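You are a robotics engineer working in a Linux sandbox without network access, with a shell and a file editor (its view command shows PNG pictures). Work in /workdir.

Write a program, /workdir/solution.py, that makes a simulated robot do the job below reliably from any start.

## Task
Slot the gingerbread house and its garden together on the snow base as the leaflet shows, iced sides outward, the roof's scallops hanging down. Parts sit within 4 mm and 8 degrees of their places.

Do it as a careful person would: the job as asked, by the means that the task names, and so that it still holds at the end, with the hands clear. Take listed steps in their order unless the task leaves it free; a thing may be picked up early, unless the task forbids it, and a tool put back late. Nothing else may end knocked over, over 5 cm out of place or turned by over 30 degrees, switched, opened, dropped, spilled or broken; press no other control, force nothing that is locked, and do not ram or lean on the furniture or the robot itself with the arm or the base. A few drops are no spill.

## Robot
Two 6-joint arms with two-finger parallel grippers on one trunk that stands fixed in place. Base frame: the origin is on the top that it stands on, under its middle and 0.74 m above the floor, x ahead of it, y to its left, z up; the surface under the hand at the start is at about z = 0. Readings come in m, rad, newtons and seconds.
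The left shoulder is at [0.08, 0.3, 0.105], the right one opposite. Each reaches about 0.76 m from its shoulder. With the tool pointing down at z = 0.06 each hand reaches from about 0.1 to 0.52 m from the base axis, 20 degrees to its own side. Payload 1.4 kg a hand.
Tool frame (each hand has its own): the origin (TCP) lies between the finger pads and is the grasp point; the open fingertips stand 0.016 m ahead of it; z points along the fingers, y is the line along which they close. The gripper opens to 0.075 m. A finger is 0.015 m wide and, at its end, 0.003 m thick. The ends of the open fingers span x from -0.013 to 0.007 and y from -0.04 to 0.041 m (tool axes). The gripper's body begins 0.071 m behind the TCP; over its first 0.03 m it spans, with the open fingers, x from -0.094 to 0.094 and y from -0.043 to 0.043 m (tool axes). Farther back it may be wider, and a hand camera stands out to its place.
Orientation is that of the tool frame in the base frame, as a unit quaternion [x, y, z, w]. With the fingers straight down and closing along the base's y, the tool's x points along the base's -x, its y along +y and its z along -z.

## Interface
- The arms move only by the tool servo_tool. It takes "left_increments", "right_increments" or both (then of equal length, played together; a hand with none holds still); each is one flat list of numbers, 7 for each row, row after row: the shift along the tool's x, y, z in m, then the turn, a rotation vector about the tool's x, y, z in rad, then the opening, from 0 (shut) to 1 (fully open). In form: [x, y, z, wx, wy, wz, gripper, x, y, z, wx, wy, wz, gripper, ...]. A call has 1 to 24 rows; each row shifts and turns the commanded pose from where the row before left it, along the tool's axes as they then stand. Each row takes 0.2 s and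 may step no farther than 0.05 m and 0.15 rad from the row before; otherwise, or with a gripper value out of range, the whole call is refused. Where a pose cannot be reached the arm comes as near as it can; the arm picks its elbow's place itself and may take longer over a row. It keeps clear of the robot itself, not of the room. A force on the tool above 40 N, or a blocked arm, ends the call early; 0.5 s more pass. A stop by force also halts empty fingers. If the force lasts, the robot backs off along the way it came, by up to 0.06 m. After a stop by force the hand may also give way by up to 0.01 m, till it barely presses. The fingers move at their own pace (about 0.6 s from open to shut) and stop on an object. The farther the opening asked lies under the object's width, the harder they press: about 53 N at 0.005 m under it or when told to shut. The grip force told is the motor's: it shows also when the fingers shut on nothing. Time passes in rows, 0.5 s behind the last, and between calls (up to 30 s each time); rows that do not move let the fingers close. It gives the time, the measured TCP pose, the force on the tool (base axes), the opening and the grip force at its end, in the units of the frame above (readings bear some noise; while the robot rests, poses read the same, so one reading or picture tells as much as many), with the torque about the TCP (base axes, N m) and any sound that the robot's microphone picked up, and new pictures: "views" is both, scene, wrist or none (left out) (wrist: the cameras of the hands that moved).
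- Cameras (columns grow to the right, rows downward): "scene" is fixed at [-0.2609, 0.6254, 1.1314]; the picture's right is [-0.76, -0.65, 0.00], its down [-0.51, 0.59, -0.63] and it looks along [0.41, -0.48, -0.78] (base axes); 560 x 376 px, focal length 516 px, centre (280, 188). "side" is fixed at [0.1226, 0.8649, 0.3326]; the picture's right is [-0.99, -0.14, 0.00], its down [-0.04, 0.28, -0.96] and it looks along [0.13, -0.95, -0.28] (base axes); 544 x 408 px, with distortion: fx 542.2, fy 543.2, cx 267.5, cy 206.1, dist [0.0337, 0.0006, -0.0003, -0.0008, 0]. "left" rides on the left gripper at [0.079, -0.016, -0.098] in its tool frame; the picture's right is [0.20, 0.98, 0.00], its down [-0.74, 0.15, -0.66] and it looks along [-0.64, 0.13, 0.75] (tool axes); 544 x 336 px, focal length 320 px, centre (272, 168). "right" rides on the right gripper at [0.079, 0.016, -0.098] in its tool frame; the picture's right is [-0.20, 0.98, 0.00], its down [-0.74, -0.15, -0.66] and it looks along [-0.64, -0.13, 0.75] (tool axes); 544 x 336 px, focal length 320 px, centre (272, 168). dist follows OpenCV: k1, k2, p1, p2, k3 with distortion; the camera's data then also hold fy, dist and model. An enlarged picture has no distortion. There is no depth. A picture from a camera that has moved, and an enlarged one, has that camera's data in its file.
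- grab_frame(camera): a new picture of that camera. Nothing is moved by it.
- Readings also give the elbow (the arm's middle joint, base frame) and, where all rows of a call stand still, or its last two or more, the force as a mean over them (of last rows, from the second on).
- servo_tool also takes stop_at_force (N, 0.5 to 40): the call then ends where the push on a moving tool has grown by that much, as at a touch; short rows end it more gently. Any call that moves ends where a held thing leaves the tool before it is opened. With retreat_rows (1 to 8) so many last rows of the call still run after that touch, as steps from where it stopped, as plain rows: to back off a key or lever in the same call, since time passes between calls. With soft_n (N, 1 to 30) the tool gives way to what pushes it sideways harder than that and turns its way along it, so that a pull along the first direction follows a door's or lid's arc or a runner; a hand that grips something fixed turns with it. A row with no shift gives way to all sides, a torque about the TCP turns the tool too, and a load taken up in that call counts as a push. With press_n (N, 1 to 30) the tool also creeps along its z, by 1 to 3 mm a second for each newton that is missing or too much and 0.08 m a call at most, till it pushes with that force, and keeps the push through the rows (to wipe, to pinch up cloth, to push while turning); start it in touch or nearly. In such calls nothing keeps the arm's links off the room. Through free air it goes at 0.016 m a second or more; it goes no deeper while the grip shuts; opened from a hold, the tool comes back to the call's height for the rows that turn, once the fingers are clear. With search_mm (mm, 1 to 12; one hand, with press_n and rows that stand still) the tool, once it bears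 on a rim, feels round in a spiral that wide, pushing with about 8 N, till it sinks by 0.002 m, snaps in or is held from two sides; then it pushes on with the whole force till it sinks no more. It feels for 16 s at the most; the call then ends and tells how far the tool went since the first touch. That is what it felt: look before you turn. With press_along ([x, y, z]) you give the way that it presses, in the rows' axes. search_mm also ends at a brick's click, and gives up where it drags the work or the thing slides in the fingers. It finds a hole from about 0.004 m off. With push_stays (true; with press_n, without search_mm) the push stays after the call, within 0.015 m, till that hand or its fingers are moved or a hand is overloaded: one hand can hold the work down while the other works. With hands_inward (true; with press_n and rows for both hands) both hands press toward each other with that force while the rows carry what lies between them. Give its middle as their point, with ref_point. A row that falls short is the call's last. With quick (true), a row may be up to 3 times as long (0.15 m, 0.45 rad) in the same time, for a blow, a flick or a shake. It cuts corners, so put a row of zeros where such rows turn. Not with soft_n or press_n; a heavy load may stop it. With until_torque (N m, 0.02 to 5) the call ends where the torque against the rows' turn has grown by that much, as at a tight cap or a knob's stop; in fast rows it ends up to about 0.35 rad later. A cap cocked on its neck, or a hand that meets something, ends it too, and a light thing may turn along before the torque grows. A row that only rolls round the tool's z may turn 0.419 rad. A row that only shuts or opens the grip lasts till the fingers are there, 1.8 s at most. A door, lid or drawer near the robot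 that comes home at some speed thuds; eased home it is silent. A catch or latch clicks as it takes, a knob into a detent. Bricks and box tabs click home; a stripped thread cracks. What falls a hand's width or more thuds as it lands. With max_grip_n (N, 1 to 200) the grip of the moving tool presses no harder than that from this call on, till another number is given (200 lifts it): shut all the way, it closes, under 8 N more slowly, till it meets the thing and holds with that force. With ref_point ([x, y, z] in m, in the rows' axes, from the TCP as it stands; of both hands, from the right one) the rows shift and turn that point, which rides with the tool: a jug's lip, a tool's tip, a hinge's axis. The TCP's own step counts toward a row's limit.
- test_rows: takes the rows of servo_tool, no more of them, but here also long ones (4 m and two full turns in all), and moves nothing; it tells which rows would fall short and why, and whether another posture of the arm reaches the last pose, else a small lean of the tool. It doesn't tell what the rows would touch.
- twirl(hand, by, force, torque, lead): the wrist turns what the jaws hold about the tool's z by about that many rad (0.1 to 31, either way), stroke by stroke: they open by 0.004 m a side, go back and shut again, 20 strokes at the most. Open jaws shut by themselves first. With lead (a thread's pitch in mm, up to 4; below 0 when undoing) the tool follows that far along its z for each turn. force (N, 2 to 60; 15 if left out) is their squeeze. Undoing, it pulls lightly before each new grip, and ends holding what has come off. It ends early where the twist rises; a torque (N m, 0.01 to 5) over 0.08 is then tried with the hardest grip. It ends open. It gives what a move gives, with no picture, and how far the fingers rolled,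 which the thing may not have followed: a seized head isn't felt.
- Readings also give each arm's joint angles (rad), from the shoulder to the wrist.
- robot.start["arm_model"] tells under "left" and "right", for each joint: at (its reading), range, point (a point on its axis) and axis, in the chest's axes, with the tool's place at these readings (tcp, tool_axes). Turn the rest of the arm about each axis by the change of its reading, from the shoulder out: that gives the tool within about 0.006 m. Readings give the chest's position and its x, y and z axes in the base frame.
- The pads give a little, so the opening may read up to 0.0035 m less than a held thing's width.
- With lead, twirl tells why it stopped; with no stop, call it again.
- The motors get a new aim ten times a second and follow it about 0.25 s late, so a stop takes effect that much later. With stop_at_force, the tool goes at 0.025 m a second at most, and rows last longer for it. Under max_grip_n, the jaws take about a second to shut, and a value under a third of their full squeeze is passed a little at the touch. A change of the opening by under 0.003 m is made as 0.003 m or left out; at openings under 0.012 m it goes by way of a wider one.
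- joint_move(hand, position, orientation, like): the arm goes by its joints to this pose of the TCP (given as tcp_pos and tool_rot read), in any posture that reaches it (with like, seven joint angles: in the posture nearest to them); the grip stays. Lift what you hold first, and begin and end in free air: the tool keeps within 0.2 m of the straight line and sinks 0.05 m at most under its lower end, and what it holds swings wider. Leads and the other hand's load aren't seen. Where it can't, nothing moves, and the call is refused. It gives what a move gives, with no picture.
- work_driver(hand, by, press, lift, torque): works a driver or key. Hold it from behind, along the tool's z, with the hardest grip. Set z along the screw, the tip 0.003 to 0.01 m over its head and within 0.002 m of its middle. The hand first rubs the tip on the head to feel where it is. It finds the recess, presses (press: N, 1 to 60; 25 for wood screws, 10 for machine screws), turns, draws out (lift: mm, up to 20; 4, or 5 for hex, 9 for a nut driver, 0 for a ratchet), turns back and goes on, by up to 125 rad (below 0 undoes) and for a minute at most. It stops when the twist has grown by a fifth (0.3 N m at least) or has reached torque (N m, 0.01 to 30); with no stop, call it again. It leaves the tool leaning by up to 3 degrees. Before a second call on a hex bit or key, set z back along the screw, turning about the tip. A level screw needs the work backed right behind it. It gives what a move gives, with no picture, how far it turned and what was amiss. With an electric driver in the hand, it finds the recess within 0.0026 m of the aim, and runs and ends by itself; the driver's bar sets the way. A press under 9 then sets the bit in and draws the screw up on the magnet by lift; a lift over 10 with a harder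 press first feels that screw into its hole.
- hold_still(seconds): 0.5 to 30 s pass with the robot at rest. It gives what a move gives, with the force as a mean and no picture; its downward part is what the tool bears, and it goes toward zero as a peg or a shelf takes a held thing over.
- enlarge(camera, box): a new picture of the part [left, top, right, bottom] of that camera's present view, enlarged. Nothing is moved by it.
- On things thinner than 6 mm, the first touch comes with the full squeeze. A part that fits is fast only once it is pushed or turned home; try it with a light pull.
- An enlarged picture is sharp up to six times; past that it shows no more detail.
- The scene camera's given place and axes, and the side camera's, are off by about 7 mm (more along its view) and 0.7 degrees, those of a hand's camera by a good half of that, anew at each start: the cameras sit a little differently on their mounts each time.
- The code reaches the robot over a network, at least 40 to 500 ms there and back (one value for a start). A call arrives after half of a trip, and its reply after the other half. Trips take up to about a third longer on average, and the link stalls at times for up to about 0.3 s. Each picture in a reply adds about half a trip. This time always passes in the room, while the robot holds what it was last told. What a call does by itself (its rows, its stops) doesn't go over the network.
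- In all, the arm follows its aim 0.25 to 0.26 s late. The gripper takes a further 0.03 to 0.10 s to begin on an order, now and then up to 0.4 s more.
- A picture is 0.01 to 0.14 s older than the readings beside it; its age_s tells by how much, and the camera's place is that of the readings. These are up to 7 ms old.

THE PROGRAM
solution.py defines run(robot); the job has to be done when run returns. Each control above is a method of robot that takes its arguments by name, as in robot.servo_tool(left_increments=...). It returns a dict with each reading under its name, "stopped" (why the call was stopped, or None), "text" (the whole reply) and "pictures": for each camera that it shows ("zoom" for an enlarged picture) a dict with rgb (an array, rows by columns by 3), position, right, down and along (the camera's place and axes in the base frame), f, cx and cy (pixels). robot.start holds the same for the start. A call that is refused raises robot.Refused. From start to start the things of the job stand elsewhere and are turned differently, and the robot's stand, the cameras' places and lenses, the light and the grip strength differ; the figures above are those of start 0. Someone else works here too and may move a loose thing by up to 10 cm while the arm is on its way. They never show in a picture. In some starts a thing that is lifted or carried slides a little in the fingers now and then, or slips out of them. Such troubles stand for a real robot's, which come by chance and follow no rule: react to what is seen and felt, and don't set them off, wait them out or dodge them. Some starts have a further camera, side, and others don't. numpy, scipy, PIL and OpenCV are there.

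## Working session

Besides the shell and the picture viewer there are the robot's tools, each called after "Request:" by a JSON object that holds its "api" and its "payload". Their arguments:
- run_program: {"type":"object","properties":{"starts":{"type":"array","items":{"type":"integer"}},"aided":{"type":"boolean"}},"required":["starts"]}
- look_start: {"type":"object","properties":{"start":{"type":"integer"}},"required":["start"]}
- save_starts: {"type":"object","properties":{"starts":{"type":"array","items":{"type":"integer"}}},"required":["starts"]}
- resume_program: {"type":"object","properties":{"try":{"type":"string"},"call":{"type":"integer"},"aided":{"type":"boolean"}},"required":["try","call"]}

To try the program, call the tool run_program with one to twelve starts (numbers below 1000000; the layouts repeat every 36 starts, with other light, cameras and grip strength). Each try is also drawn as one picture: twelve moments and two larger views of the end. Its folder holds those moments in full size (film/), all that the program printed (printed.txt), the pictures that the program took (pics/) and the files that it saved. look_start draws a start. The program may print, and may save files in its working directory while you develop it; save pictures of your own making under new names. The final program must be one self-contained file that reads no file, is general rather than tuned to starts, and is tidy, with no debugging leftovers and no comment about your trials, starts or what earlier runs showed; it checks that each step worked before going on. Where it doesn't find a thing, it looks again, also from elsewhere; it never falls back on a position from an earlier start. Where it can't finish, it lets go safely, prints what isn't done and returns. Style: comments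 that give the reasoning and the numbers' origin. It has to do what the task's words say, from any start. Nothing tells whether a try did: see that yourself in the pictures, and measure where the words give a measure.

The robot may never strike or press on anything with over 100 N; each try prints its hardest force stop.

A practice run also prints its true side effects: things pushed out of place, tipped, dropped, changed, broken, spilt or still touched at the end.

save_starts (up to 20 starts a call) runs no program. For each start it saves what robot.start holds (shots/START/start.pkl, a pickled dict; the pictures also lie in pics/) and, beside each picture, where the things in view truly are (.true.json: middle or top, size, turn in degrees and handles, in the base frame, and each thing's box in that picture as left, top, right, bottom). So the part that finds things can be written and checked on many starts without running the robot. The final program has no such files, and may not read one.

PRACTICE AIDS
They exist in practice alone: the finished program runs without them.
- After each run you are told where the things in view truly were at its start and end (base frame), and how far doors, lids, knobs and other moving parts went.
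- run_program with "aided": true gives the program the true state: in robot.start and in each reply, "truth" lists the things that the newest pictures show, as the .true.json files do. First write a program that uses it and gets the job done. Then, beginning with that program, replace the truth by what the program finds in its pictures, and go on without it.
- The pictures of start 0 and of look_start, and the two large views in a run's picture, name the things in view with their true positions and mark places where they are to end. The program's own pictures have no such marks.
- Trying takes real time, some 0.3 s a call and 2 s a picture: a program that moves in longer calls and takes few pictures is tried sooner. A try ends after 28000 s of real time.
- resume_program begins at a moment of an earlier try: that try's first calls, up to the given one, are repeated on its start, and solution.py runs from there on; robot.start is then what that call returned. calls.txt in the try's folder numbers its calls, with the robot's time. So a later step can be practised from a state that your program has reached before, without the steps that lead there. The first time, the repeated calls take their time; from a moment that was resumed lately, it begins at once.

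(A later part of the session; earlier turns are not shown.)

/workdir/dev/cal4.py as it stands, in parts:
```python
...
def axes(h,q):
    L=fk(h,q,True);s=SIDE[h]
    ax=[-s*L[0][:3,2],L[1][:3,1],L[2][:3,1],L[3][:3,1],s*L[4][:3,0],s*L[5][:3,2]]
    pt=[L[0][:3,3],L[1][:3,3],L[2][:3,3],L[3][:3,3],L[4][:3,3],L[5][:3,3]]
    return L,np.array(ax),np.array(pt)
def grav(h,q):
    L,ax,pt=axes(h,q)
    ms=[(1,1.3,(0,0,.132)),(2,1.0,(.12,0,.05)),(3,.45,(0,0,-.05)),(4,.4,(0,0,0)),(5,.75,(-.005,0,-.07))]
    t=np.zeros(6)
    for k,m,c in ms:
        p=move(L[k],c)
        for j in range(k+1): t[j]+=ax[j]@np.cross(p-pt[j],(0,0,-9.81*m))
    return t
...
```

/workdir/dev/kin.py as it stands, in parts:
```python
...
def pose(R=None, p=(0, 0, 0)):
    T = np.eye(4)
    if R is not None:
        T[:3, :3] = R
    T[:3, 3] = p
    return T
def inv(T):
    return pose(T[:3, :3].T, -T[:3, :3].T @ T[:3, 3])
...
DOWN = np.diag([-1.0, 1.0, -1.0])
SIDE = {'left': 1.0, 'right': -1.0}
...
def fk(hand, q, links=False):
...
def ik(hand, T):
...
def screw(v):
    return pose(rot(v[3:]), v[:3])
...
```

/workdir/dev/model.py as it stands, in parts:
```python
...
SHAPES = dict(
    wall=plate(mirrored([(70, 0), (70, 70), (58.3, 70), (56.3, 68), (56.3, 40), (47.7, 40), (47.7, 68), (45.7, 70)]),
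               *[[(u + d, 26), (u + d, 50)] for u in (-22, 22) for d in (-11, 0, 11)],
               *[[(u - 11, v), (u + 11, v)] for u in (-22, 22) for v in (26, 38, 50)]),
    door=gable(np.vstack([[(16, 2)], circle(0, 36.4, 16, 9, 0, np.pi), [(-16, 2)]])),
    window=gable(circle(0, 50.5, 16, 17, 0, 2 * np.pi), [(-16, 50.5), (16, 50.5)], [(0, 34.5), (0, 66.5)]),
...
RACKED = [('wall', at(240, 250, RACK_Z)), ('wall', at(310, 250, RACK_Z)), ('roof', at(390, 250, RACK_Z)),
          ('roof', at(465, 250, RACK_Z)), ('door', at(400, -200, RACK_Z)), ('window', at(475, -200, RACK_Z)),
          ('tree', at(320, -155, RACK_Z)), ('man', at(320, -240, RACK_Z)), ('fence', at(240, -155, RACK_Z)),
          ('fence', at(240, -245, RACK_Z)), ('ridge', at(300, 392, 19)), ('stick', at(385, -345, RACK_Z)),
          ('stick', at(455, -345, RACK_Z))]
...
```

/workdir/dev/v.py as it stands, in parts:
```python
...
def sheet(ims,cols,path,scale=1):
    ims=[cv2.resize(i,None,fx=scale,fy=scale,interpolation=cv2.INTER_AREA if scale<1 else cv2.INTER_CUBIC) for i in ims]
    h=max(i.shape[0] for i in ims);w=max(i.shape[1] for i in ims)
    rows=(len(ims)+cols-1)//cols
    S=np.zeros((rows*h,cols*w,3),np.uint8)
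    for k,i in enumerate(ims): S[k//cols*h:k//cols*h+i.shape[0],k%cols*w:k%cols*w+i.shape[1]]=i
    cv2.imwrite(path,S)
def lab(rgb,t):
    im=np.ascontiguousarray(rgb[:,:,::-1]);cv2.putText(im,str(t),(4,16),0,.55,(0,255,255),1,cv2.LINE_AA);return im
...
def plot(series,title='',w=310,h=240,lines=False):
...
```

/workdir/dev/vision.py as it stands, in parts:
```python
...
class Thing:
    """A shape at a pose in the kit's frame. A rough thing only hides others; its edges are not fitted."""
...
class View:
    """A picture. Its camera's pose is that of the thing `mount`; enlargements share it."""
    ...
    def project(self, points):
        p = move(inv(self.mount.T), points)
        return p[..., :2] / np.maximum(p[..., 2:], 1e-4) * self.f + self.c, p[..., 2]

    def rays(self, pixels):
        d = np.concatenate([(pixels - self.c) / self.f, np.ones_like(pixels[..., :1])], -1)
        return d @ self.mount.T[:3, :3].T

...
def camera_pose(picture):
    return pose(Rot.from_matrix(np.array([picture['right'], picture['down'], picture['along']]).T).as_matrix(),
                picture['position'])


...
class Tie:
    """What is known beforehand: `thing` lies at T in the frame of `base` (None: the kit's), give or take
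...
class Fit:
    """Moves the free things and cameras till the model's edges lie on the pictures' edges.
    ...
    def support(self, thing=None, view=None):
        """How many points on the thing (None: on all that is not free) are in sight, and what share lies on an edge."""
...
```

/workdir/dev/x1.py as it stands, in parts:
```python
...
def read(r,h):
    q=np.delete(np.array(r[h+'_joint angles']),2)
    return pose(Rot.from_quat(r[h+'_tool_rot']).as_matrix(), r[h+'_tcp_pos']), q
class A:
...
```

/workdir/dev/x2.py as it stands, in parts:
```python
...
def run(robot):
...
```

View /tmp/a.png

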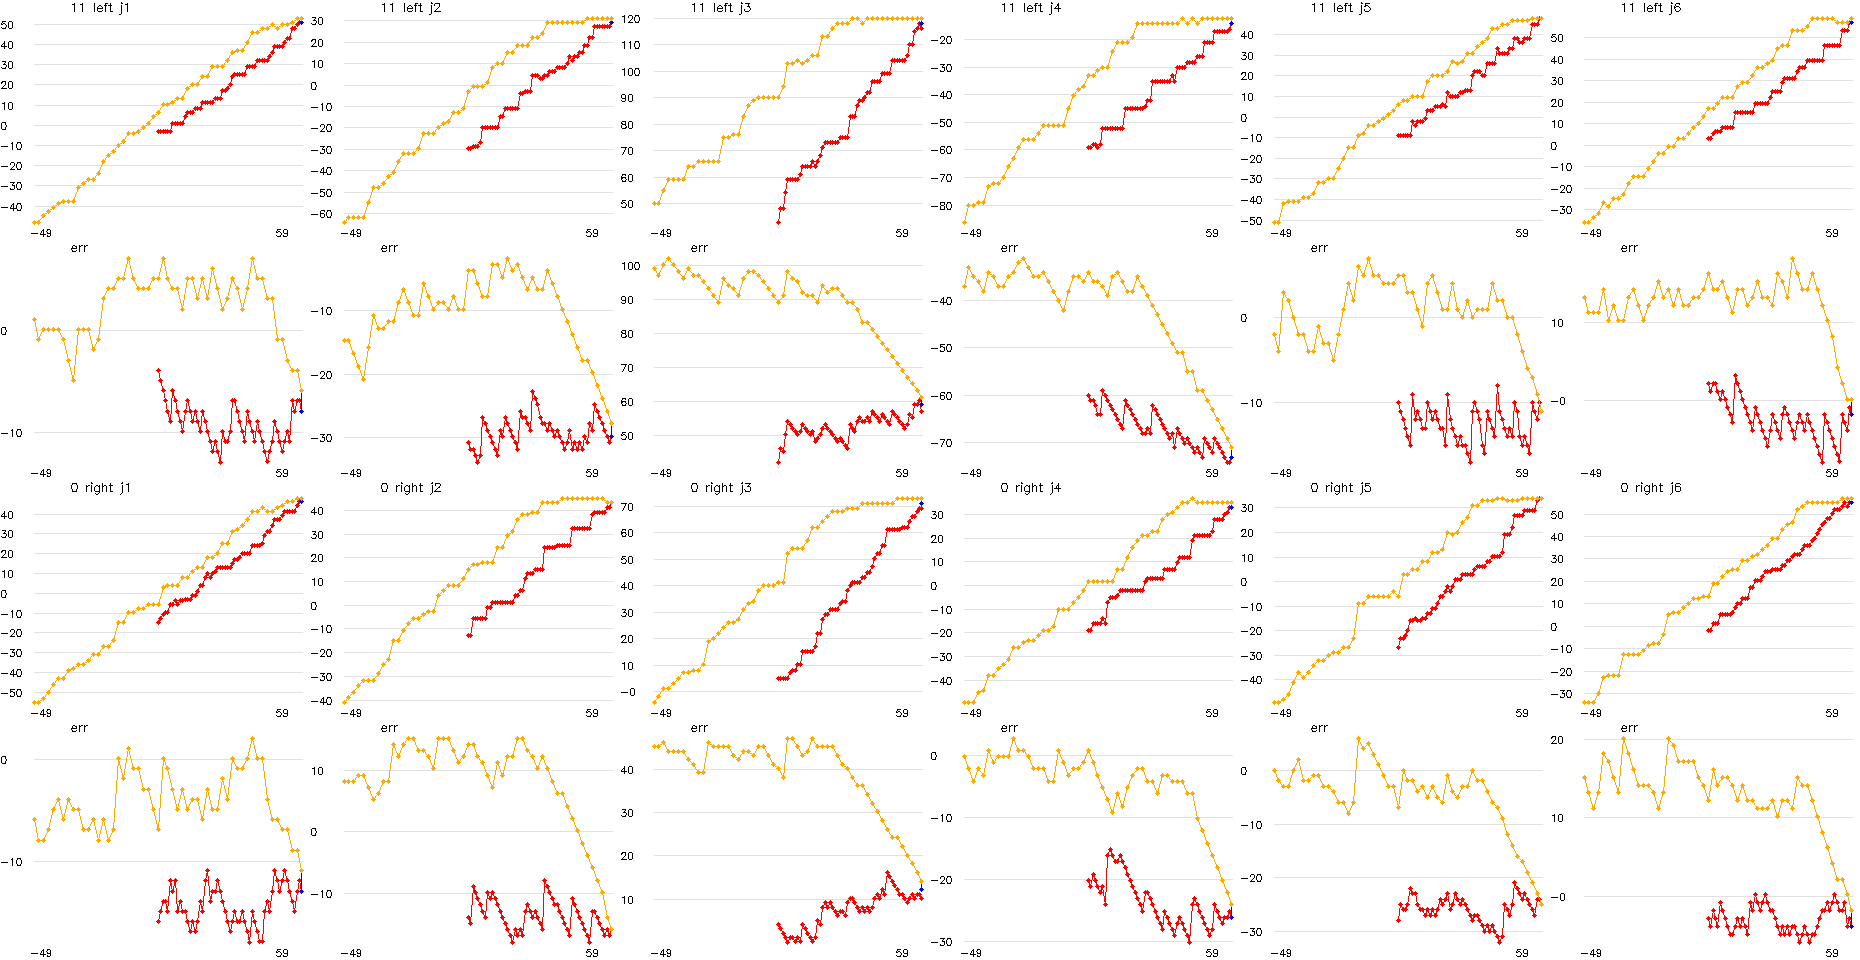

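```bash
cd /workdir/dev; ls ../runs/010_start0; head -c 600 ../runs/010_start0/calls.txt; cat > t.py <<'E'
from model import *
from v import *
exec(open('x1.py').read())
np.set_printoptions(precision=1,suppress=True,linewidth=200)
for s,h in((11,'left'),(0,'right'),(11,'right')):
    q0,log=pickle.load(open(f'../runs/010_start{s}/log.pkl','rb'))
    Q=np.array([np.delete(l[2][h+'_joint angles'],2) for l in log]);tag=np.array([l[0] for l in log])
    a=A.__new__(A);a.h=h;a.g=1;a.cmd=fk(h,q0[h]);calls=[]
    for l in log:
        rows=[]
        for d in l[1]: rows+=a.rows(fk(h,q0[h]+np.array(d)/1000),.049,.149)
        calls.append(np.array(rows)[:,:6])
    for name,f in dict(exact=lambda r:screw(r),r4=lambda r:screw(r.round(4)),r3=lambda r:screw(r.round(3)),r43=lambda r:screw(np.r_[r[:3].round(4),r[3:].round(3)])).items():
        T=fk(h,q0[h]);C=[]
        for rows in calls:
            for r in rows: T=T@f(r)
            C.append(ik(h,T))
        E=(Q-np.array(C))*1e3
        m=np.nonzero(tag=='up1')[0]
        print(s,h,name,*[E[i].mean(0) for i in(m[5:20],m[-15:],np.nonzero(tag=='again')[0],np.nonzero(tag=='again_slow')[0][:3],np.nonzero(tag=='again_slow')[0][-3:])])
    m=np.char.startswith(tag,'pulse')
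    P=np.array([l[2][h+'_tcp_pos'] for l in log])[m];print(((P-P[0])*1e3).T[:,:20])
    print((np.array([fk(h,q)[:3,3] for q in Q[m]])-P).T[:,:20]*1e3)
    print(Q[m][:20].T*1e3)
print(log[5][2])
E
python3 t.py
```

```text
calls.txt
film
film.png
log.pkl
pics
printed.txt
solution.py
1 1.8 s servo_tool
2 3.7 s servo_tool
3 6.6 s servo_tool
4 9.6 s servo_tool
5 11.6 s servo_tool
6 12.6 s servo_tool
7 13.6 s servo_tool
8 14.5 s servo_tool
9 15.4 s servo_tool
10 16.4 s servo_tool
11 17.2 s servo_tool
12 18.2 s servo_tool
13 19.1 s servo_tool
14 20.0 s servo_tool
15 20.9 s servo_tool
16 21.9 s servo_tool
17 23.0 s servo_tool
18 23.8 s servo_tool
19 24.7 s servo_tool
20 25.6 s servo_tool
21 26.5 s servo_tool
22 27.4 s servo_tool
23 28.3 s servo_tool
24 29.2 s servo_tool
25 30.1 s servo_tool
26 30.9 s servo_tool
27 31.8 s servo_tool
28 32.7 s servo_tool
29 33.6 s servo_tool
30 311 left exact [ -8.2 -29.6  51.2 -63.2 -12.1  -0.5] [ -9.7 -29.1  55.7 -71.7 -12.6  -4.3] [-16.4 -39.8  64.4 -74.2 -20.1 -11.3] [-15.9 -42.8  71.8 -82.1 -18.3  -7.1] [-15.2 -40.8  82.8 -90.8 -19.3  -7.8]
11 left r4 [ -6.7 -29.6  49.4 -61.7 -11.3   0.8] [ -5.9 -26.3  44.6 -63.5 -11.1  -1. ] [ -8.1 -31.5  46.6 -64.9 -15.   -4.7] [ -6.4 -33.9  48.8 -67.9 -11.9   0.1] [ -5.7 -32.2  50.5 -66.7 -12.4  -1.3]
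11 left r3 [-15.8  -9.9  49.8 -84.3 -12.1  -3.3] [ -54.    33.4   65.9 -168.7  -35.1  -35.6] [ -61.7  100.1   -3.4 -175.9  -47.9  -41.1] [ -48.5   72.5   21.3 -180.9  -42.6  -38.9] [ -37.7    7.    88.7 -189.2  -48.5  -55.2]
11 left r43 [ -4.7 -32.3  52.7 -65.   -6.3   6.1] [ -9.  -46.2  69.4 -91.5 -16.4   5.3] [ -12.5  -62.1   83.9 -101.9  -21.     0. ] [ -11.8  -67.7   90.4 -110.6  -22.6   -8.1] [ -14.8  -73.5  102.7 -122.9  -36.3  -35.8]
[[ 0.  -0.4 -0.5 -0.8 -0.8 -0.9 -1.  -1.2 -1.2 -1.6 -1.1 -1.7 -1.7 -1.7 -1.7 -1.9 -1.9 -1.9 -2.  -2.2]
 [ 0.   0.2  0.3  0.   0.2  0.   0.4  0.3  1.6  0.7  1.3  0.3  0.4  0.4  0.5  0.2  0.4  1.   0.9  0.6]
 [ 0.  -0.7 -0.8 -1.  -1.1 -1.2 -1.4 -2.1 -2.5 -2.6 -2.6 -2.7 -2.8 -2.9 -3.  -3.1 -3.2 -3.4 -3.5 -3.5]]
[[ 0.4 -0.   0.2  0.1 -0.3 -0.2 -0.1 -0.2  0.2  0.1 -0.2 -0.  -0.   0.2 -0.3 -0.2 -0.2 -0.2  0.   0.1]
 [ 0.1  0.2  0.1 -0.2 -0.3 -0.1 -0.5 -0.2 -0.5  0.1 -0.1 -0.1 -0.2  0.2  0.3  0.1 -0.1 -0.7 -0.1 -0.3]
 [ 0.2  0.5 -0.   0.  -0.6 -0.5 -0.3 -0.3  0.1 -0.5 -0.5 -0.4 -0.3 -0.2 -0.3 -0.2 -0.1  0.1  0.2  0.2]]
[[ 330.  330.  330.  332.  332.  332.  332.  332.  328.  330.  328.  332.  332.  330.  330.  332.  332.  332.  330.  332.]
 [-201. -201. -199. -199. -199. -199. -199. -199. -199. -199. -199. -199. -199. -199. -199. -199. -199. -199. -199. -199.]
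 [1841. 1841. 1841. 1841. 1843. 1843. 1843. 1845. 1845. 1847. 1847. 1847. 1847. 1847. 1847. 1847. 1847. 1847. 1847. 1847.]
 [ 848.  852.  852.  853.  853.  853.  853.  853.  853.  853.  853.  853.  853.  853.  855.  855.  855.  855.  855.  855.]
 [1518. 1518. 1518. 1518. 1518. 1518. 1518. 1518. 1517. 1518. 1517. 1518. 1518. 1517. 1517. 1518. 1518. 1518. 1517. 1518.]
 [ 351.  351.  351.  351.  351.  351.  351.  351.  351.  351.  351.  351.  351.  351.  351.  351.  351.  351.  351.  351.]]
0 right exact [-14.5 -13.3   2.8 -18.9 -25.1  -2.9] [-12.8 -15.1  11.8 -26.3 -24.4  -1.9] [-19.3 -21.3  15.3 -29.7 -28.3 -10.2] [-21.9 -21.8  20.8 -35.5 -31.6 -12.8] [-21.2 -25.5  34.5 -50.1 -32.6 -10.1]
0 right r4 [-12.9 -13.3   1.  -17.4 -24.3  -1.6] [ -9.  -12.4   0.6 -18.  -22.8   1.4] [-11.  -13.   -2.5 -20.4 -23.3  -3.6] [-12.4 -12.9  -2.2 -21.3 -25.3  -5.6] [-11.7 -16.8   2.2 -26.1 -25.7  -3.6]
0 right r3 [-22.    6.4   1.4 -40.  -25.1  -5.7] [ -57.    47.3   22.  -123.2  -46.9  -33.2] [ -64.6  118.6  -52.5 -131.4  -56.2  -40. ] [ -54.5   93.5  -29.7 -134.3  -56.   -44.6] [ -43.7   22.3   40.4 -148.5  -61.9  -57.5]
0 right r43 [-11.  -16.    4.3 -20.7 -19.3   3.7] [-12.  -32.2  25.5 -46.  -28.2   7.7] [-15.4 -43.6  34.8 -57.4 -29.2   1.2] [-17.8 -46.7  39.4 -63.9 -36.  -13.8] [-20.8 -58.2  54.3 -82.2 -49.6 -38.2]
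[[ 0.  -0.2 -0.4 -0.6 -0.6 -0.7 -1.  -1.1 -1.1 -1.1 -1.2 -1.3 -1.2 -1.2 -1.1 -1.5 -1.5 -1.5 -2.  -2. ]
 [ 0.   0.   0.   0.3  0.2  0.3  0.5  0.1  0.   0.  -0.1 -0.5 -0.5 -0.6 -0.1 -0.2 -0.7 -0.8 -0.9 -0.8]
 [ 0.  -0.2 -0.4 -0.5 -0.7 -0.8 -1.  -1.5 -1.7 -1.8 -2.  -2.1 -2.4 -2.6 -2.6 -2.8 -3.  -3.1 -4.2 -4.4]]
[[ 0.2 -0.  -0.1  0.1  0.3  0.4  0.3 -0.2 -0.2 -0.2  0.1  0.  -0.1  0.2 -0.   0.2  0.   0.  -0.1 -0.1]
 [ 0.3  0.2  0.1 -0.2 -0.  -0.1 -0.4  0.5  0.4  0.4  0.2  0.6  0.6  0.   0.3  0.3  0.1  0.2  0.1 -0. ]
 [ 0.7  0.7  0.2  0.3 -0.1 -0.  -0.1 -0.3 -0.1 -0.   0.1 -0.1  0.2  0.4 -0.2 -0.1 -0.2 -0.1 -0.4 -0.2]]
[[ 321.  321.  321.  321.  321.  321.  323.  325.  325.  325.  325.  325.  325.  323.  325.  325.  323.  323.  323.  323.]
 [-187. -187. -187. -187. -185. -185. -185. -185. -185. -185. -185. -185. -185. -185. -183. -183. -183. -183. -183. -183.]
 [1794. 1794. 1796. 1796. 1796. 1796. 1796. 1798. 1798. 1798. 1798. 1799. 1799. 1799. 1799. 1799. 1799. 1799. 1803. 1803.]
 [ 890.  892.  892.  892.  892.  892.  894.  894.  894.  894.  894.  894.  894.  894.  894.  895.  897.  897.  897.  897.]
 [1499. 1499. 1499. 1499. 1499. 1499. 1503. 1503. 1504. 1504. 1506. 1506. 1506. 1506. 1506. 1506. 1506. 1506. 1506. 1506.]
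 [ 346.  346.  346.  346.  346.  346.  347.  347.  347.  347.  347.  347.  347.  347.  349.  349.  349.  349.  349.  349.]]
11 right exact [-12.  -13.9   5.5 -24.6 -19.   -3.5] [-13.4 -14.7  10.9 -31.4 -19.6  -4.7] [-18.8 -20.5  19.7 -36.4 -25.1 -11.1] [-20.6 -22.1  25.8 -41.1 -27.3 -15.5] [-20.6 -26.5  37.5 -54.8 -28.  -12.1]
11 right r4 [-10.5 -13.9   3.7 -23.1 -18.2  -2.3] [ -9.6 -11.9  -0.2 -23.2 -18.1  -1.3] [-10.5 -12.3   1.8 -27.  -20.   -4.5] [-11.1 -13.2   2.8 -26.9 -20.9  -8.3] [-11.1 -17.8   5.2 -30.7 -21.   -5.6]
11 right r3 [-19.6   5.8   4.1 -45.7 -19.   -6.3] [ -57.6   47.8   21.1 -128.4  -42.1  -35.9] [ -64.1  119.4  -48.1 -138.1  -52.9  -40.9] [ -53.2   93.2  -24.7 -139.9  -51.6  -47.3] [ -43.1   21.3   43.4 -153.2  -57.2  -59.5]
11 right r43 [ -8.5 -16.6   6.9 -26.4 -13.1   3. ] [-12.6 -31.8  24.6 -51.2 -23.4   5. ] [-14.9 -42.9  39.1 -64.  -26.    0.3] [-16.4 -47.   44.4 -69.6 -31.6 -16.4] [-20.2 -59.2  57.3 -86.9 -44.9 -40.2]
[[ 0.   0.  -0.3 -1.  -1.1 -1.  -1.  -1.  -1.  -1.1 -1.1 -1.2 -1.  -1.1 -1.4 -1.4 -1.5 -1.5 -1.5 -1.5]
 [ 0.  -0.1 -0.4 -0.2 -0.3  0.1  0.3  0.2  0.2  0.2  0.   0.2 -0.4 -0.2  0.   0.1  0.1  0.2  0.1  0.2]
 [ 0.  -1.3 -2.6 -3.1 -3.3 -4.3 -4.4 -4.5 -4.5 -4.6 -4.6 -4.7 -5.6 -5.6 -5.7 -5.7 -5.8 -5.8 -6.  -6.1]]
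[[ 0.1  0.3 -0.5  0.   0.1  0.4  0.2  0.5  0.5 -0.1  0.1  0.  -0.2 -0.3 -0.3 -0.3 -0.2 -0.3  0.   0. ]
 [-0.1  0.  -0.  -0.1  0.  -0.3 -0.1 -0.6 -0.6 -0.1 -0.2 -0.1 -0.2 -0.2 -0.1 -0.2 -0.2  0.1 -0.  -0.1]
 [-0.1 -0.1 -0.1 -0.   0.2 -0.   0.   0.1  0.1  0.   0.1  0.1  0.5  0.5  0.3  0.3  0.4  0.4 -0.  -0. ]]
[[ 325.  325.  325.  326.  326.  326.  328.  326.  326.  328.  326.  328.  325.  326.  328.  328.  328.  328.  328.  330.]
 [-194. -190. -188. -187. -187. -183. -183. -183. -183. -183. -183. -183. -182. -182. -182. -182. -182. -182. -180. -180.]
 [1805. 1805. 1805. 1805. 1805. 1805. 1805. 1805. 1805. 1805. 1805. 1805. 1805. 1805. 1806. 1806. 1806. 1806. 1806. 1806.]
 [ 880.  881.  887.  888.  888.  888.  888.  888.  888.  890.  890.  890.  892.  892.  892.  892.  892.  892.  892.  892.]
 [1510. 1510. 1510. 1511. 1511. 1511. 1513. 1513. 1513. 1513. 1511. 1513. 1511. 1511. 1513. 1513. 1513. 1511. 1513. 1517.]
 [ 346.  346.  346.  347.  347.  347.  349.  349.  349.  349.  349.  349.  349.  347.  349.  349.  349.  351.  351.  351.]]
{'stopped': None, 't': 15.3, 'left_tcp_pos': [0.36, 0.169, 0.1939], 'left_tool_rot': [-0.003, 0.949, -0.128, 0.286], 'left_wrist_force': [0.3, 0.9, 1.1], 'left_wrist_torque': [0.0, -0.03, -0.01], 'left_opening': 0.075, 'left_finger_force': 0.0, 'left_joint angles': [0.34, -0.194, 0.0, 1.817, 0.88, 1.524, 0.361], 'left_elbow': [0.031, 0.3101, 0.3641], 'right_tcp_pos': [0.3618, -0.1701, 0.2012], 'right_tool_rot': [0.001, 0.951, 0.127, 0.281], 'right_wrist_force': [-0.7, -1.5, 1.2], 'right_wrist_torque': [0.01, -0.04, 0.04], 'right_opening': 0.075, 'right_finger_force': 0.1, 'right_joint angles': [0.333, -0.171, 0.0, 1.765, 0.925, 1.517, 0.351], 'right_elbow': [0.0361, -0.308, 0.365], "left joints allow a turn about the tool's z of": [2.618, -1.745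], "right joints allow a turn about the tool's z of": [1.745, -2.618], 'chest position': [-0.0001, -0.0, 0.105], 'chest axes': [[1.0, 0.0, 0.0], [0.0, 1.0, 0.0], [0.0, 0.0, 1.0]], 'head pan, tilt': [-0.077, 1.047]}
```

```bash
cd /workdir/dev; cat > cal5.py <<'E'
exec(open('cal4.py').read().split('for h in SIDE')[0])
from v import *
st=pickle.load(open('../shots/11/start.pkl','rb'))
ims=[]
for r,h in enumerate(SIDE):
    T0=pose(Rot.from_quat(st[h+'_tool_rot']).as_matrix(),st[h+'_tcp_pos']);X=T0@inv(pose(DOWN,(.4,.295*SIDE[h],.13)));print(T0)
    D=[o for o in out if o[0]==h]
    Q=np.array([o[2] for o in D]);G=np.array([grav(h,q) for q in Q]);E=np.array([o[2]-ik(h,X@fk(h,o[3])) for o in D]);M=np.array([o[3]-o[4] for o in D])
    for X,n in((G,'G'),(Q,'q')):
      for j in range(6):
        x=X[:,j] if j or n=='q' else G[:,1]
        ims.append(plot([(x[m],E[m,j]*1e3) for m in(M[:,j]>.06,M[:,j]<-.06,(M[:,j]>0)&(M[:,j]<=.06),(M[:,j]<=0)&(M[:,j]>=-.06))],f'{h} j{j+1} vs {n}'))
sheet(ims,6,'/tmp/a.png')
for s in(0,1,2,3,4,5,6,7,8,10,11,12):
    st=pickle.load(open(f'../shots/{s}/start.pkl','rb'));print(s,*[st[h+k] for h in SIDE for k in('_tcp_pos','_tool_rot')])
E
python3 cal5.py
```

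```text
[[-1.   -0.    0.    0.4 ]
 [-0.    1.   -0.01  0.29]
 [ 0.   -0.01 -1.    0.12]
 [ 0.    0.    0.    1.  ]]
[[-1.    0.01 -0.01  0.4 ]
 [ 0.01  1.    0.01 -0.29]
 [ 0.01  0.01 -1.    0.13]
 [ 0.    0.    0.    1.  ]]
0 [0.3979, 0.2942, 0.1128] [-0.002, 1.0, -0.006, -0.001] [0.3982, -0.2939, 0.125] [0.003, 1.0, 0.006, -0.005]
1 [0.3978, 0.294, 0.1175] [-0.003, 1.0, -0.006, -0.001] [0.398, -0.2946, 0.1247] [0.001, 1.0, 0.005, -0.005]
2 [0.3971, 0.2938, 0.1168] [-0.001, 1.0, -0.006, -0.003] [0.3979, -0.2938, 0.1245] [0.002, 1.0, 0.005, -0.006]
3 [0.3979, 0.2937, 0.1157] [-0.002, 1.0, -0.005, -0.001] [0.3987, -0.294, 0.1241] [0.003, 1.0, 0.006, -0.004]
4 [0.3979, 0.2942, 0.1199] [-0.003, 1.0, -0.006, -0.002] [0.3971, -0.2942, 0.1257] [0.003, 1.0, 0.007, -0.004]
5 [0.398, 0.2941, 0.1267] [-0.003, 1.0, -0.005, -0.001] [0.3981, -0.2954, 0.1276] [-0.009, 1.0, 0.005, -0.01]
6 [0.3971, 0.2939, 0.1179] [-0.002, 1.0, -0.007, -0.003] [0.3972, -0.2952, 0.1251] [-0.009, 1.0, 0.005, -0.005]
7 [0.3974, 0.2948, 0.1241] [-0.001, 1.0, -0.005, -0.002] [0.3975, -0.294, 0.1278] [0.002, 1.0, 0.007, -0.01]
8 [0.3973, 0.294, 0.1176] [-0.003, 1.0, -0.005, -0.003] [0.3978, -0.2949, 0.1253] [0.004, 1.0, 0.004, -0.004]
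10 [0.3979, 0.294, 0.1235] [-0.002, 1.0, -0.005, -0.002] [0.395, -0.2945, 0.1283] [0.001, 1.0, 0.004, -0.011]
11 [0.3972, 0.2943, 0.1179] [-0.002, 1.0, -0.005, 0.0] [0.3983, -0.2942, 0.1251] [0.003, 1.0, 0.005, -0.004]
12 [0.3974, 0.2942, 0.1147] [-0.003, 1.0, -0.006, -0.003] [0.3982, -0.296, 0.1238] [-0.009, 1.0, 0.005, -0.005]
```

View /tmp/a.png

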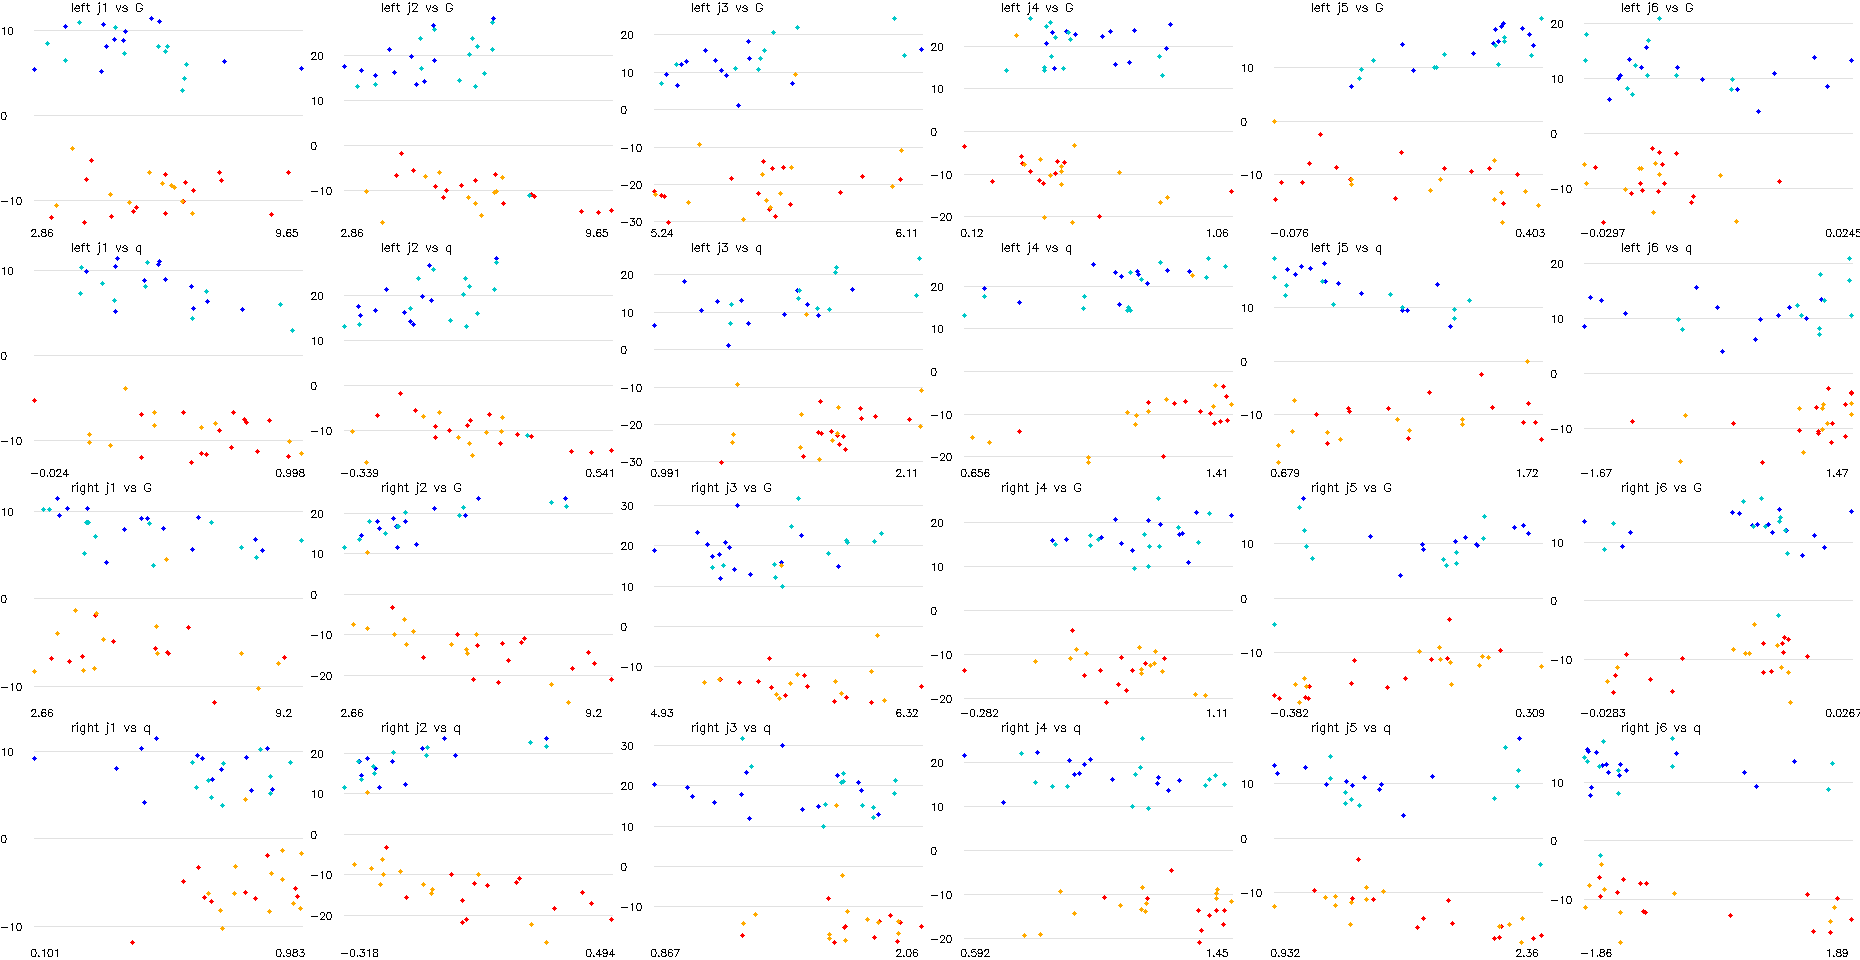

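```bash
cd /workdir/dev
cat > t.py <<'E'
exec(open('cal4.py').read().split('for h in SIDE')[0])
st=pickle.load(open('../shots/11/start.pkl','rb'))
for h in SIDE:
    T0=pose(Rot.from_quat(st[h+'_tool_rot']).as_matrix(),st[h+'_tcp_pos']);X=T0@inv(pose(DOWN,(.4,.295*SIDE[h],.13)))
    D=[o for o in out if o[0]==h];E=[];TAU=[]
    for o in D:
        L,ax,pt=axes(h,o[2]);F=np.array(o[8][h+'_wrist_force']);M=np.array(o[8][h+'_wrist_torque'])
        TAU.append(ax@M+np.einsum('ij,ij->i',ax,np.cross(L[6][:3,3]-pt,F)));E.append(o[2]-ik(h,X@fk(h,o[3])))
    E=np.array(E);TAU=np.array(TAU)
    for j in range(6):
        p=np.polyfit(E[:,j],TAU[:,j],1);print(h,j+1,p,np.std(TAU[:,j]-np.polyval(p,E[:,j])).round(3),np.std(TAU[:,j]).round(3))
    print([(np.array(o[8][h+'_elbow'])-fk(h,o[2],True)[2][:3,3])*1e3 for o in D[:4]])
E
python3 t.py
cat > t.py <<'E'
from model import *
from v import *
ims=[]
for s in (1,2,5,7,10,13):
    st=pickle.load(open(f'../shots/{s}/start.pkl','rb'));ims.append(lab(((st['pictures']['scene']['rgb']/255.)**.6*255).astype(np.uint8),s))
for s in (0,4,5):
    st=pickle.load(open(f'../shots/{s}/start.pkl','rb'));ims.append(lab(((st['pictures']['side']['rgb']/255.)**.6*255).astype(np.uint8),s))
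sheet(ims,3,'/tmp/a.png',1.1)
E
python3 t.py
```

```text
left 1 [ 9.17 -0.01] 0.506 0.512
left 2 [-7.53  0.15] 0.472 0.486
left 3 [59.05  0.44] 0.465 1.142
left 4 [-8.36  0.16] 0.71 0.723
left 5 [-1.71  0.04] 0.162 0.163
left 6 [3.32 0.01] 0.157 0.161
[array([-0.25, -0.5 ,  0.06]), array([-0.47, -0.41,  0.01]), array([ 0.63,  0.21, -0.4 ]), array([-0.44, -0.05,  0.47])]
right 1 [35.43  0.06] 0.415 0.487
right 2 [-14.51   0.19] 0.415 0.477
right 3 [63.81 -0.03] 0.433 1.173
right 4 [-10.31   0.13] 0.791 0.807
right 5 [ 0.19 -0.05] 0.162 0.162
right 6 [ 0.7 -0. ] 0.153 0.154
[array([-0.2 , -0.19, -0.03]), array([-0.33, -0.18,  0.36]), array([-0.3 ,  0.41, -0.12]), array([ 0.35, -0.3 , -0.02])]
```

View /tmp/a.png

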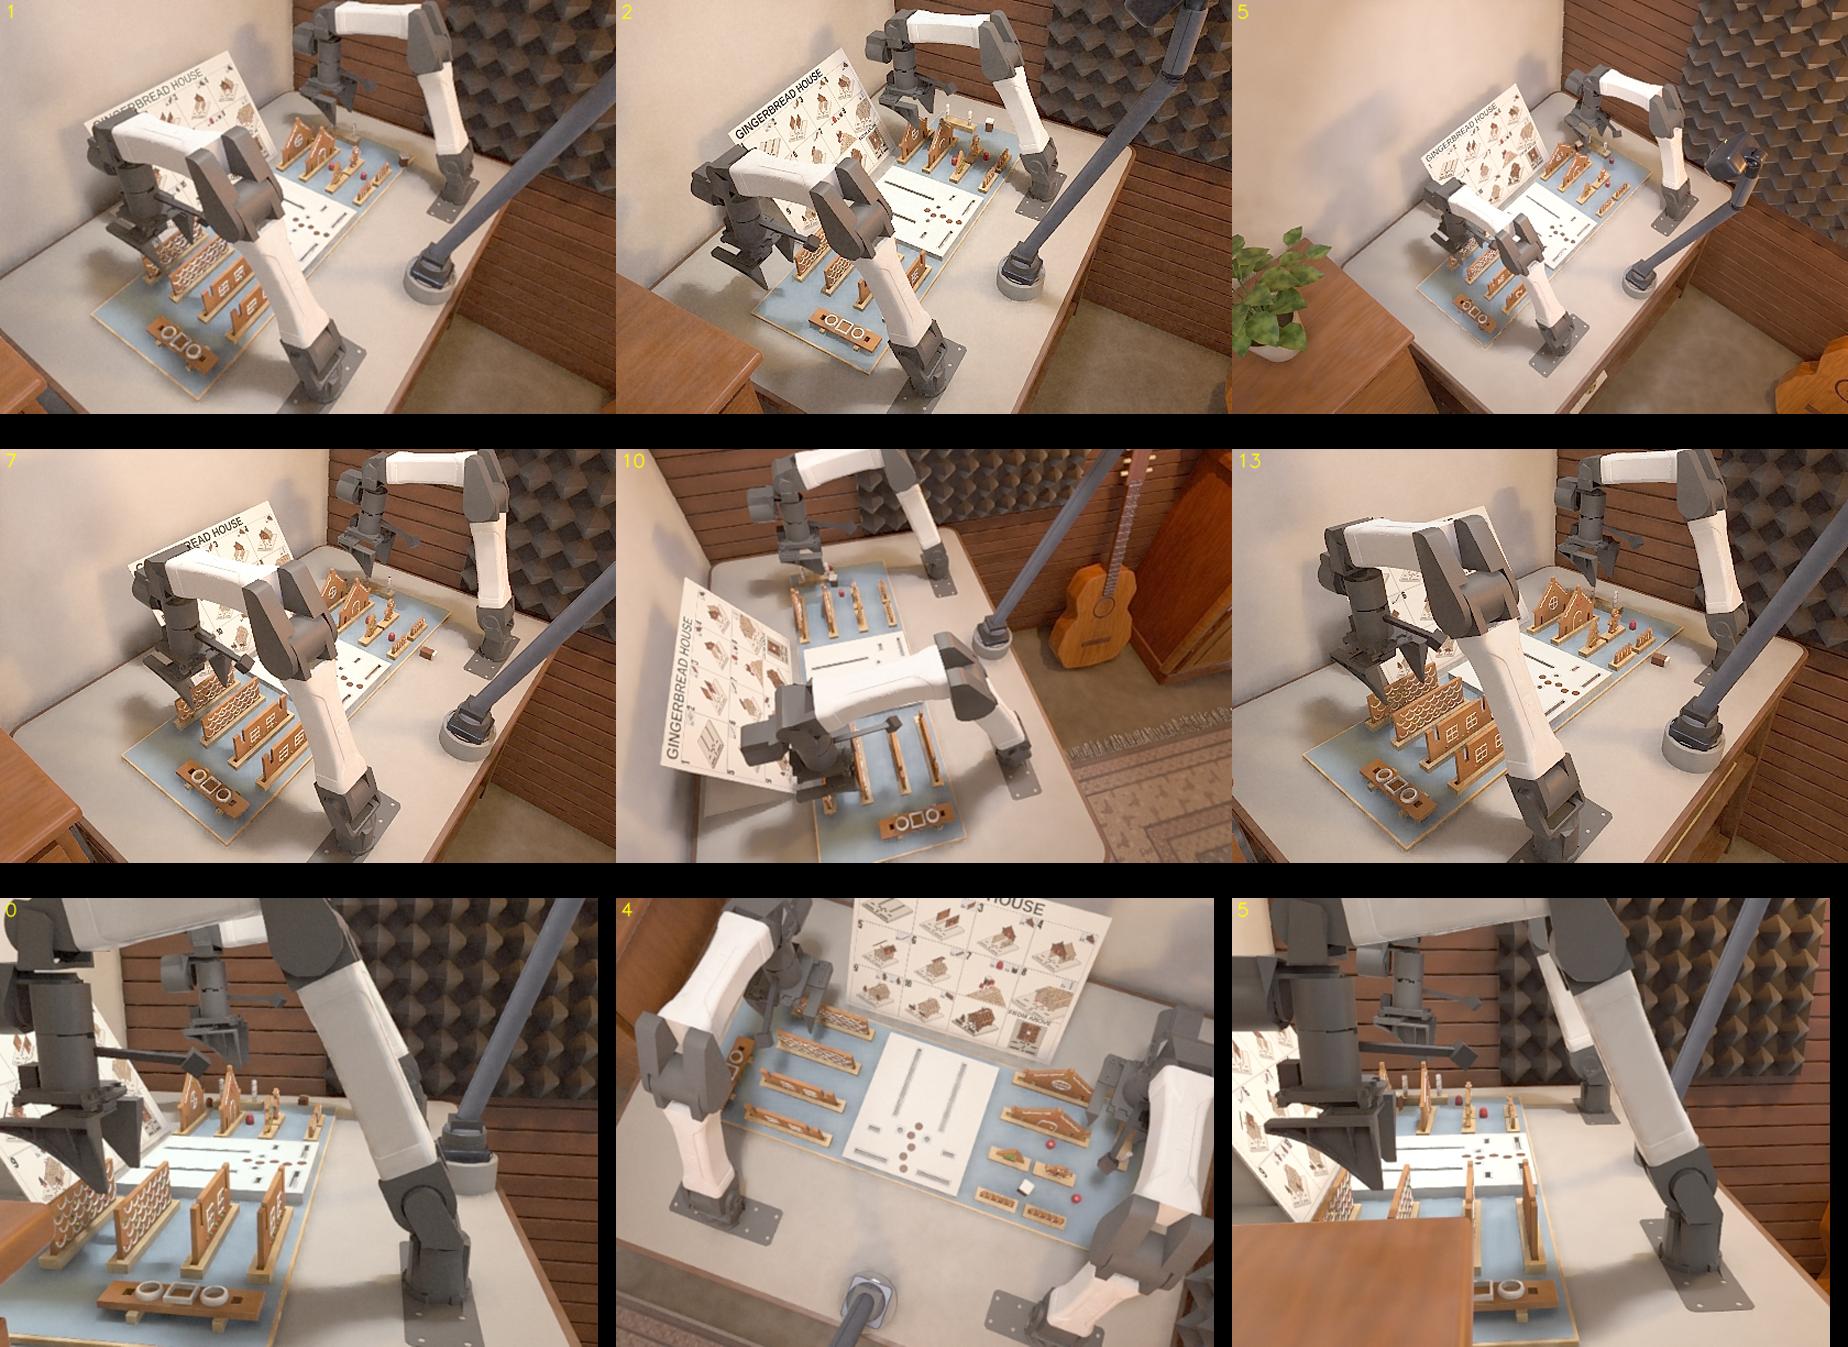

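```bash
cd /workdir/dev; cat > t.py <<'E'
from model import *
from v import *
np.set_printoptions(precision=0,suppress=True,linewidth=200)
kit=[Thing('base',SHAPES['base']),Thing('board',SHAPES['board'])]+[Thing(n,SHAPES[n],T) for n,T in RACKED]
V={}
for k,(s,c) in enumerate([(s,'scene') for s in(1,2,5,7,10,13)]+[(s,'side') for s in(0,4,5)]):
    p=pickle.load(open(f'../shots/{s}/start.pkl','rb'))['pictures'][c]
    T=pose(None,(.05,.1,0) if s==2 else (0,0,0))@camera_pose(p);cam=Thing('c',None,T.copy());v=View(p,cam)
    f=Fit([(v,kit)],[cam],[Tie(cam,None,T,[.007,.007,.012,.012,.012,.012])]).run(14);V[k]=v
def tri(name,*pts,z=None):
    A=np.zeros((3,3));b=np.zeros(3);R=[]
    for x,y in pts:
        k=int(y//449)*3+int(x//616);v=V[k];d=v.rays(np.array([x%616,y%449])/1.1);d/=np.linalg.norm(d);M=np.eye(3)-np.outer(d,d);A+=M;b+=M@v.mount.T[:3,3];R.append((M,v.mount.T[:3,3]))
    if z is not None: A[2,2]+=100;b[2]+=100*z
    p=np.linalg.solve(A,b);print(name,p*1e3,np.array([np.linalg.norm(M@(p-c)) for M,c in R])*1e3)
tri('cabinet',(46,385),(761,355),(1413,337),(81,812),(1472,1218))
tri('leaf TL',(1421,163),(728,135),(84,121),(660,766))
tri('leaf TR',(1516,83),(841,48),(228,51),(274,501),(686,577),(1110,918))
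tri('leaf BR',(277,170),(890,161),(1543,170),(1052,1065))
tri('leaf BL',(789,792),z=0)
tri('room corner',(294,88),(329,545),(1557,560),(1563,88),z=0)
tri('table FR',(1135,150),(1805,648),(1712,160),z=0)
tri('table back',(60,245),z=0);tri('table back',(20,718),z=0);tri('table left',(60,385),z=0);tri('table left',(1440,395),z=0);tri('table front',(430,380),z=0)
tri('pole foot',(428,290),(1021,282),(1638,288),(467,738),z=.02)
tri('pole top',(1745,152),(1190,3))
E
python3 t.py
```

```text
cabinet [297. 585. 199.] [4. 2. 3. 3. 4.]
leaf TL [667. 244. 262.] [27.  1. 10. 31.]
leaf TR [ 668. -179.  266.] [27.  9.  5. 18. 22. 14.]
leaf BR [ 550. -193.  -65.] [ 7.  6. 11. 10.]
leaf BL [545. 264.  -0.] [0.]
room corner [ 719. -525.    0.] [ 6.  8. 10.  4.]
table FR [  -6. -534.   -0.] [51. 39. 88.]
table back [715. 371.  -0.] [0.]
table back [752. 516.   0.] [0.]
table left [424. 559.  -0.] [0.]
table left [212. 616.  -0.] [0.]
table front [-89. 185.   0.] [0.]
pole foot [ 4. 40. 20.] [20. 72. 25. 28.]
pole top [ -97. -138.  555.] [7. 7.]
```

```bash
cd /workdir/dev; cat > t.py <<'E'
from model import *
from v import *
import json
np.set_printoptions(precision=0,suppress=True,linewidth=200)
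kit=[Thing('base',SHAPES['base']),Thing('board',SHAPES['board'])]+[Thing(n,SHAPES[n],T) for n,T in RACKED]
ims=[]
OFF={2:(.05,.1,0),3:(0,-.05,0),16:(0,-.05,0),17:(0,-.05,0),19:(0,-.05,0)}
for k,(s,c) in enumerate([(s,'scene') for s in(0,1,2,3,4,5,6,7,8,10,11,12,13,14,16,18)]):
    p=pickle.load(open(f'../shots/{s}/start.pkl','rb'))['pictures'][c]
    T=pose(None,OFF.get(s,(0,0,0)))@camera_pose(p);cam=Thing('c',None,T.copy());v=View(p,cam)
    f=Fit([(v,kit)],[cam],[Tie(cam,None,T,[.007,.007,.012,.012,.012,.012])]).run(14)
    im=lab(((v.rgb/255.)**.7*255).astype(np.uint8),f'{s} {f.support()[1]:.2f}')
    for poly in([(520,235,0),(520,-185,0),(650,-185,268),(650,235,268)],[(297,585,199),(720,585,199),(720,900,199),(297,900,199)],[(720,-525,0),(720,600,0),(-80,600,0),(-80,-525,0)]):
        px,z=v.project(np.array(poly)/1e3)
        cv2.polylines(im,[np.rint(px).astype(np.int32)],True,(0,255,0),1)
    ims.append(im)
sheet(ims,4,'/tmp/a.png',.85)
E
python3 t.py
```

```text
(no output)
```

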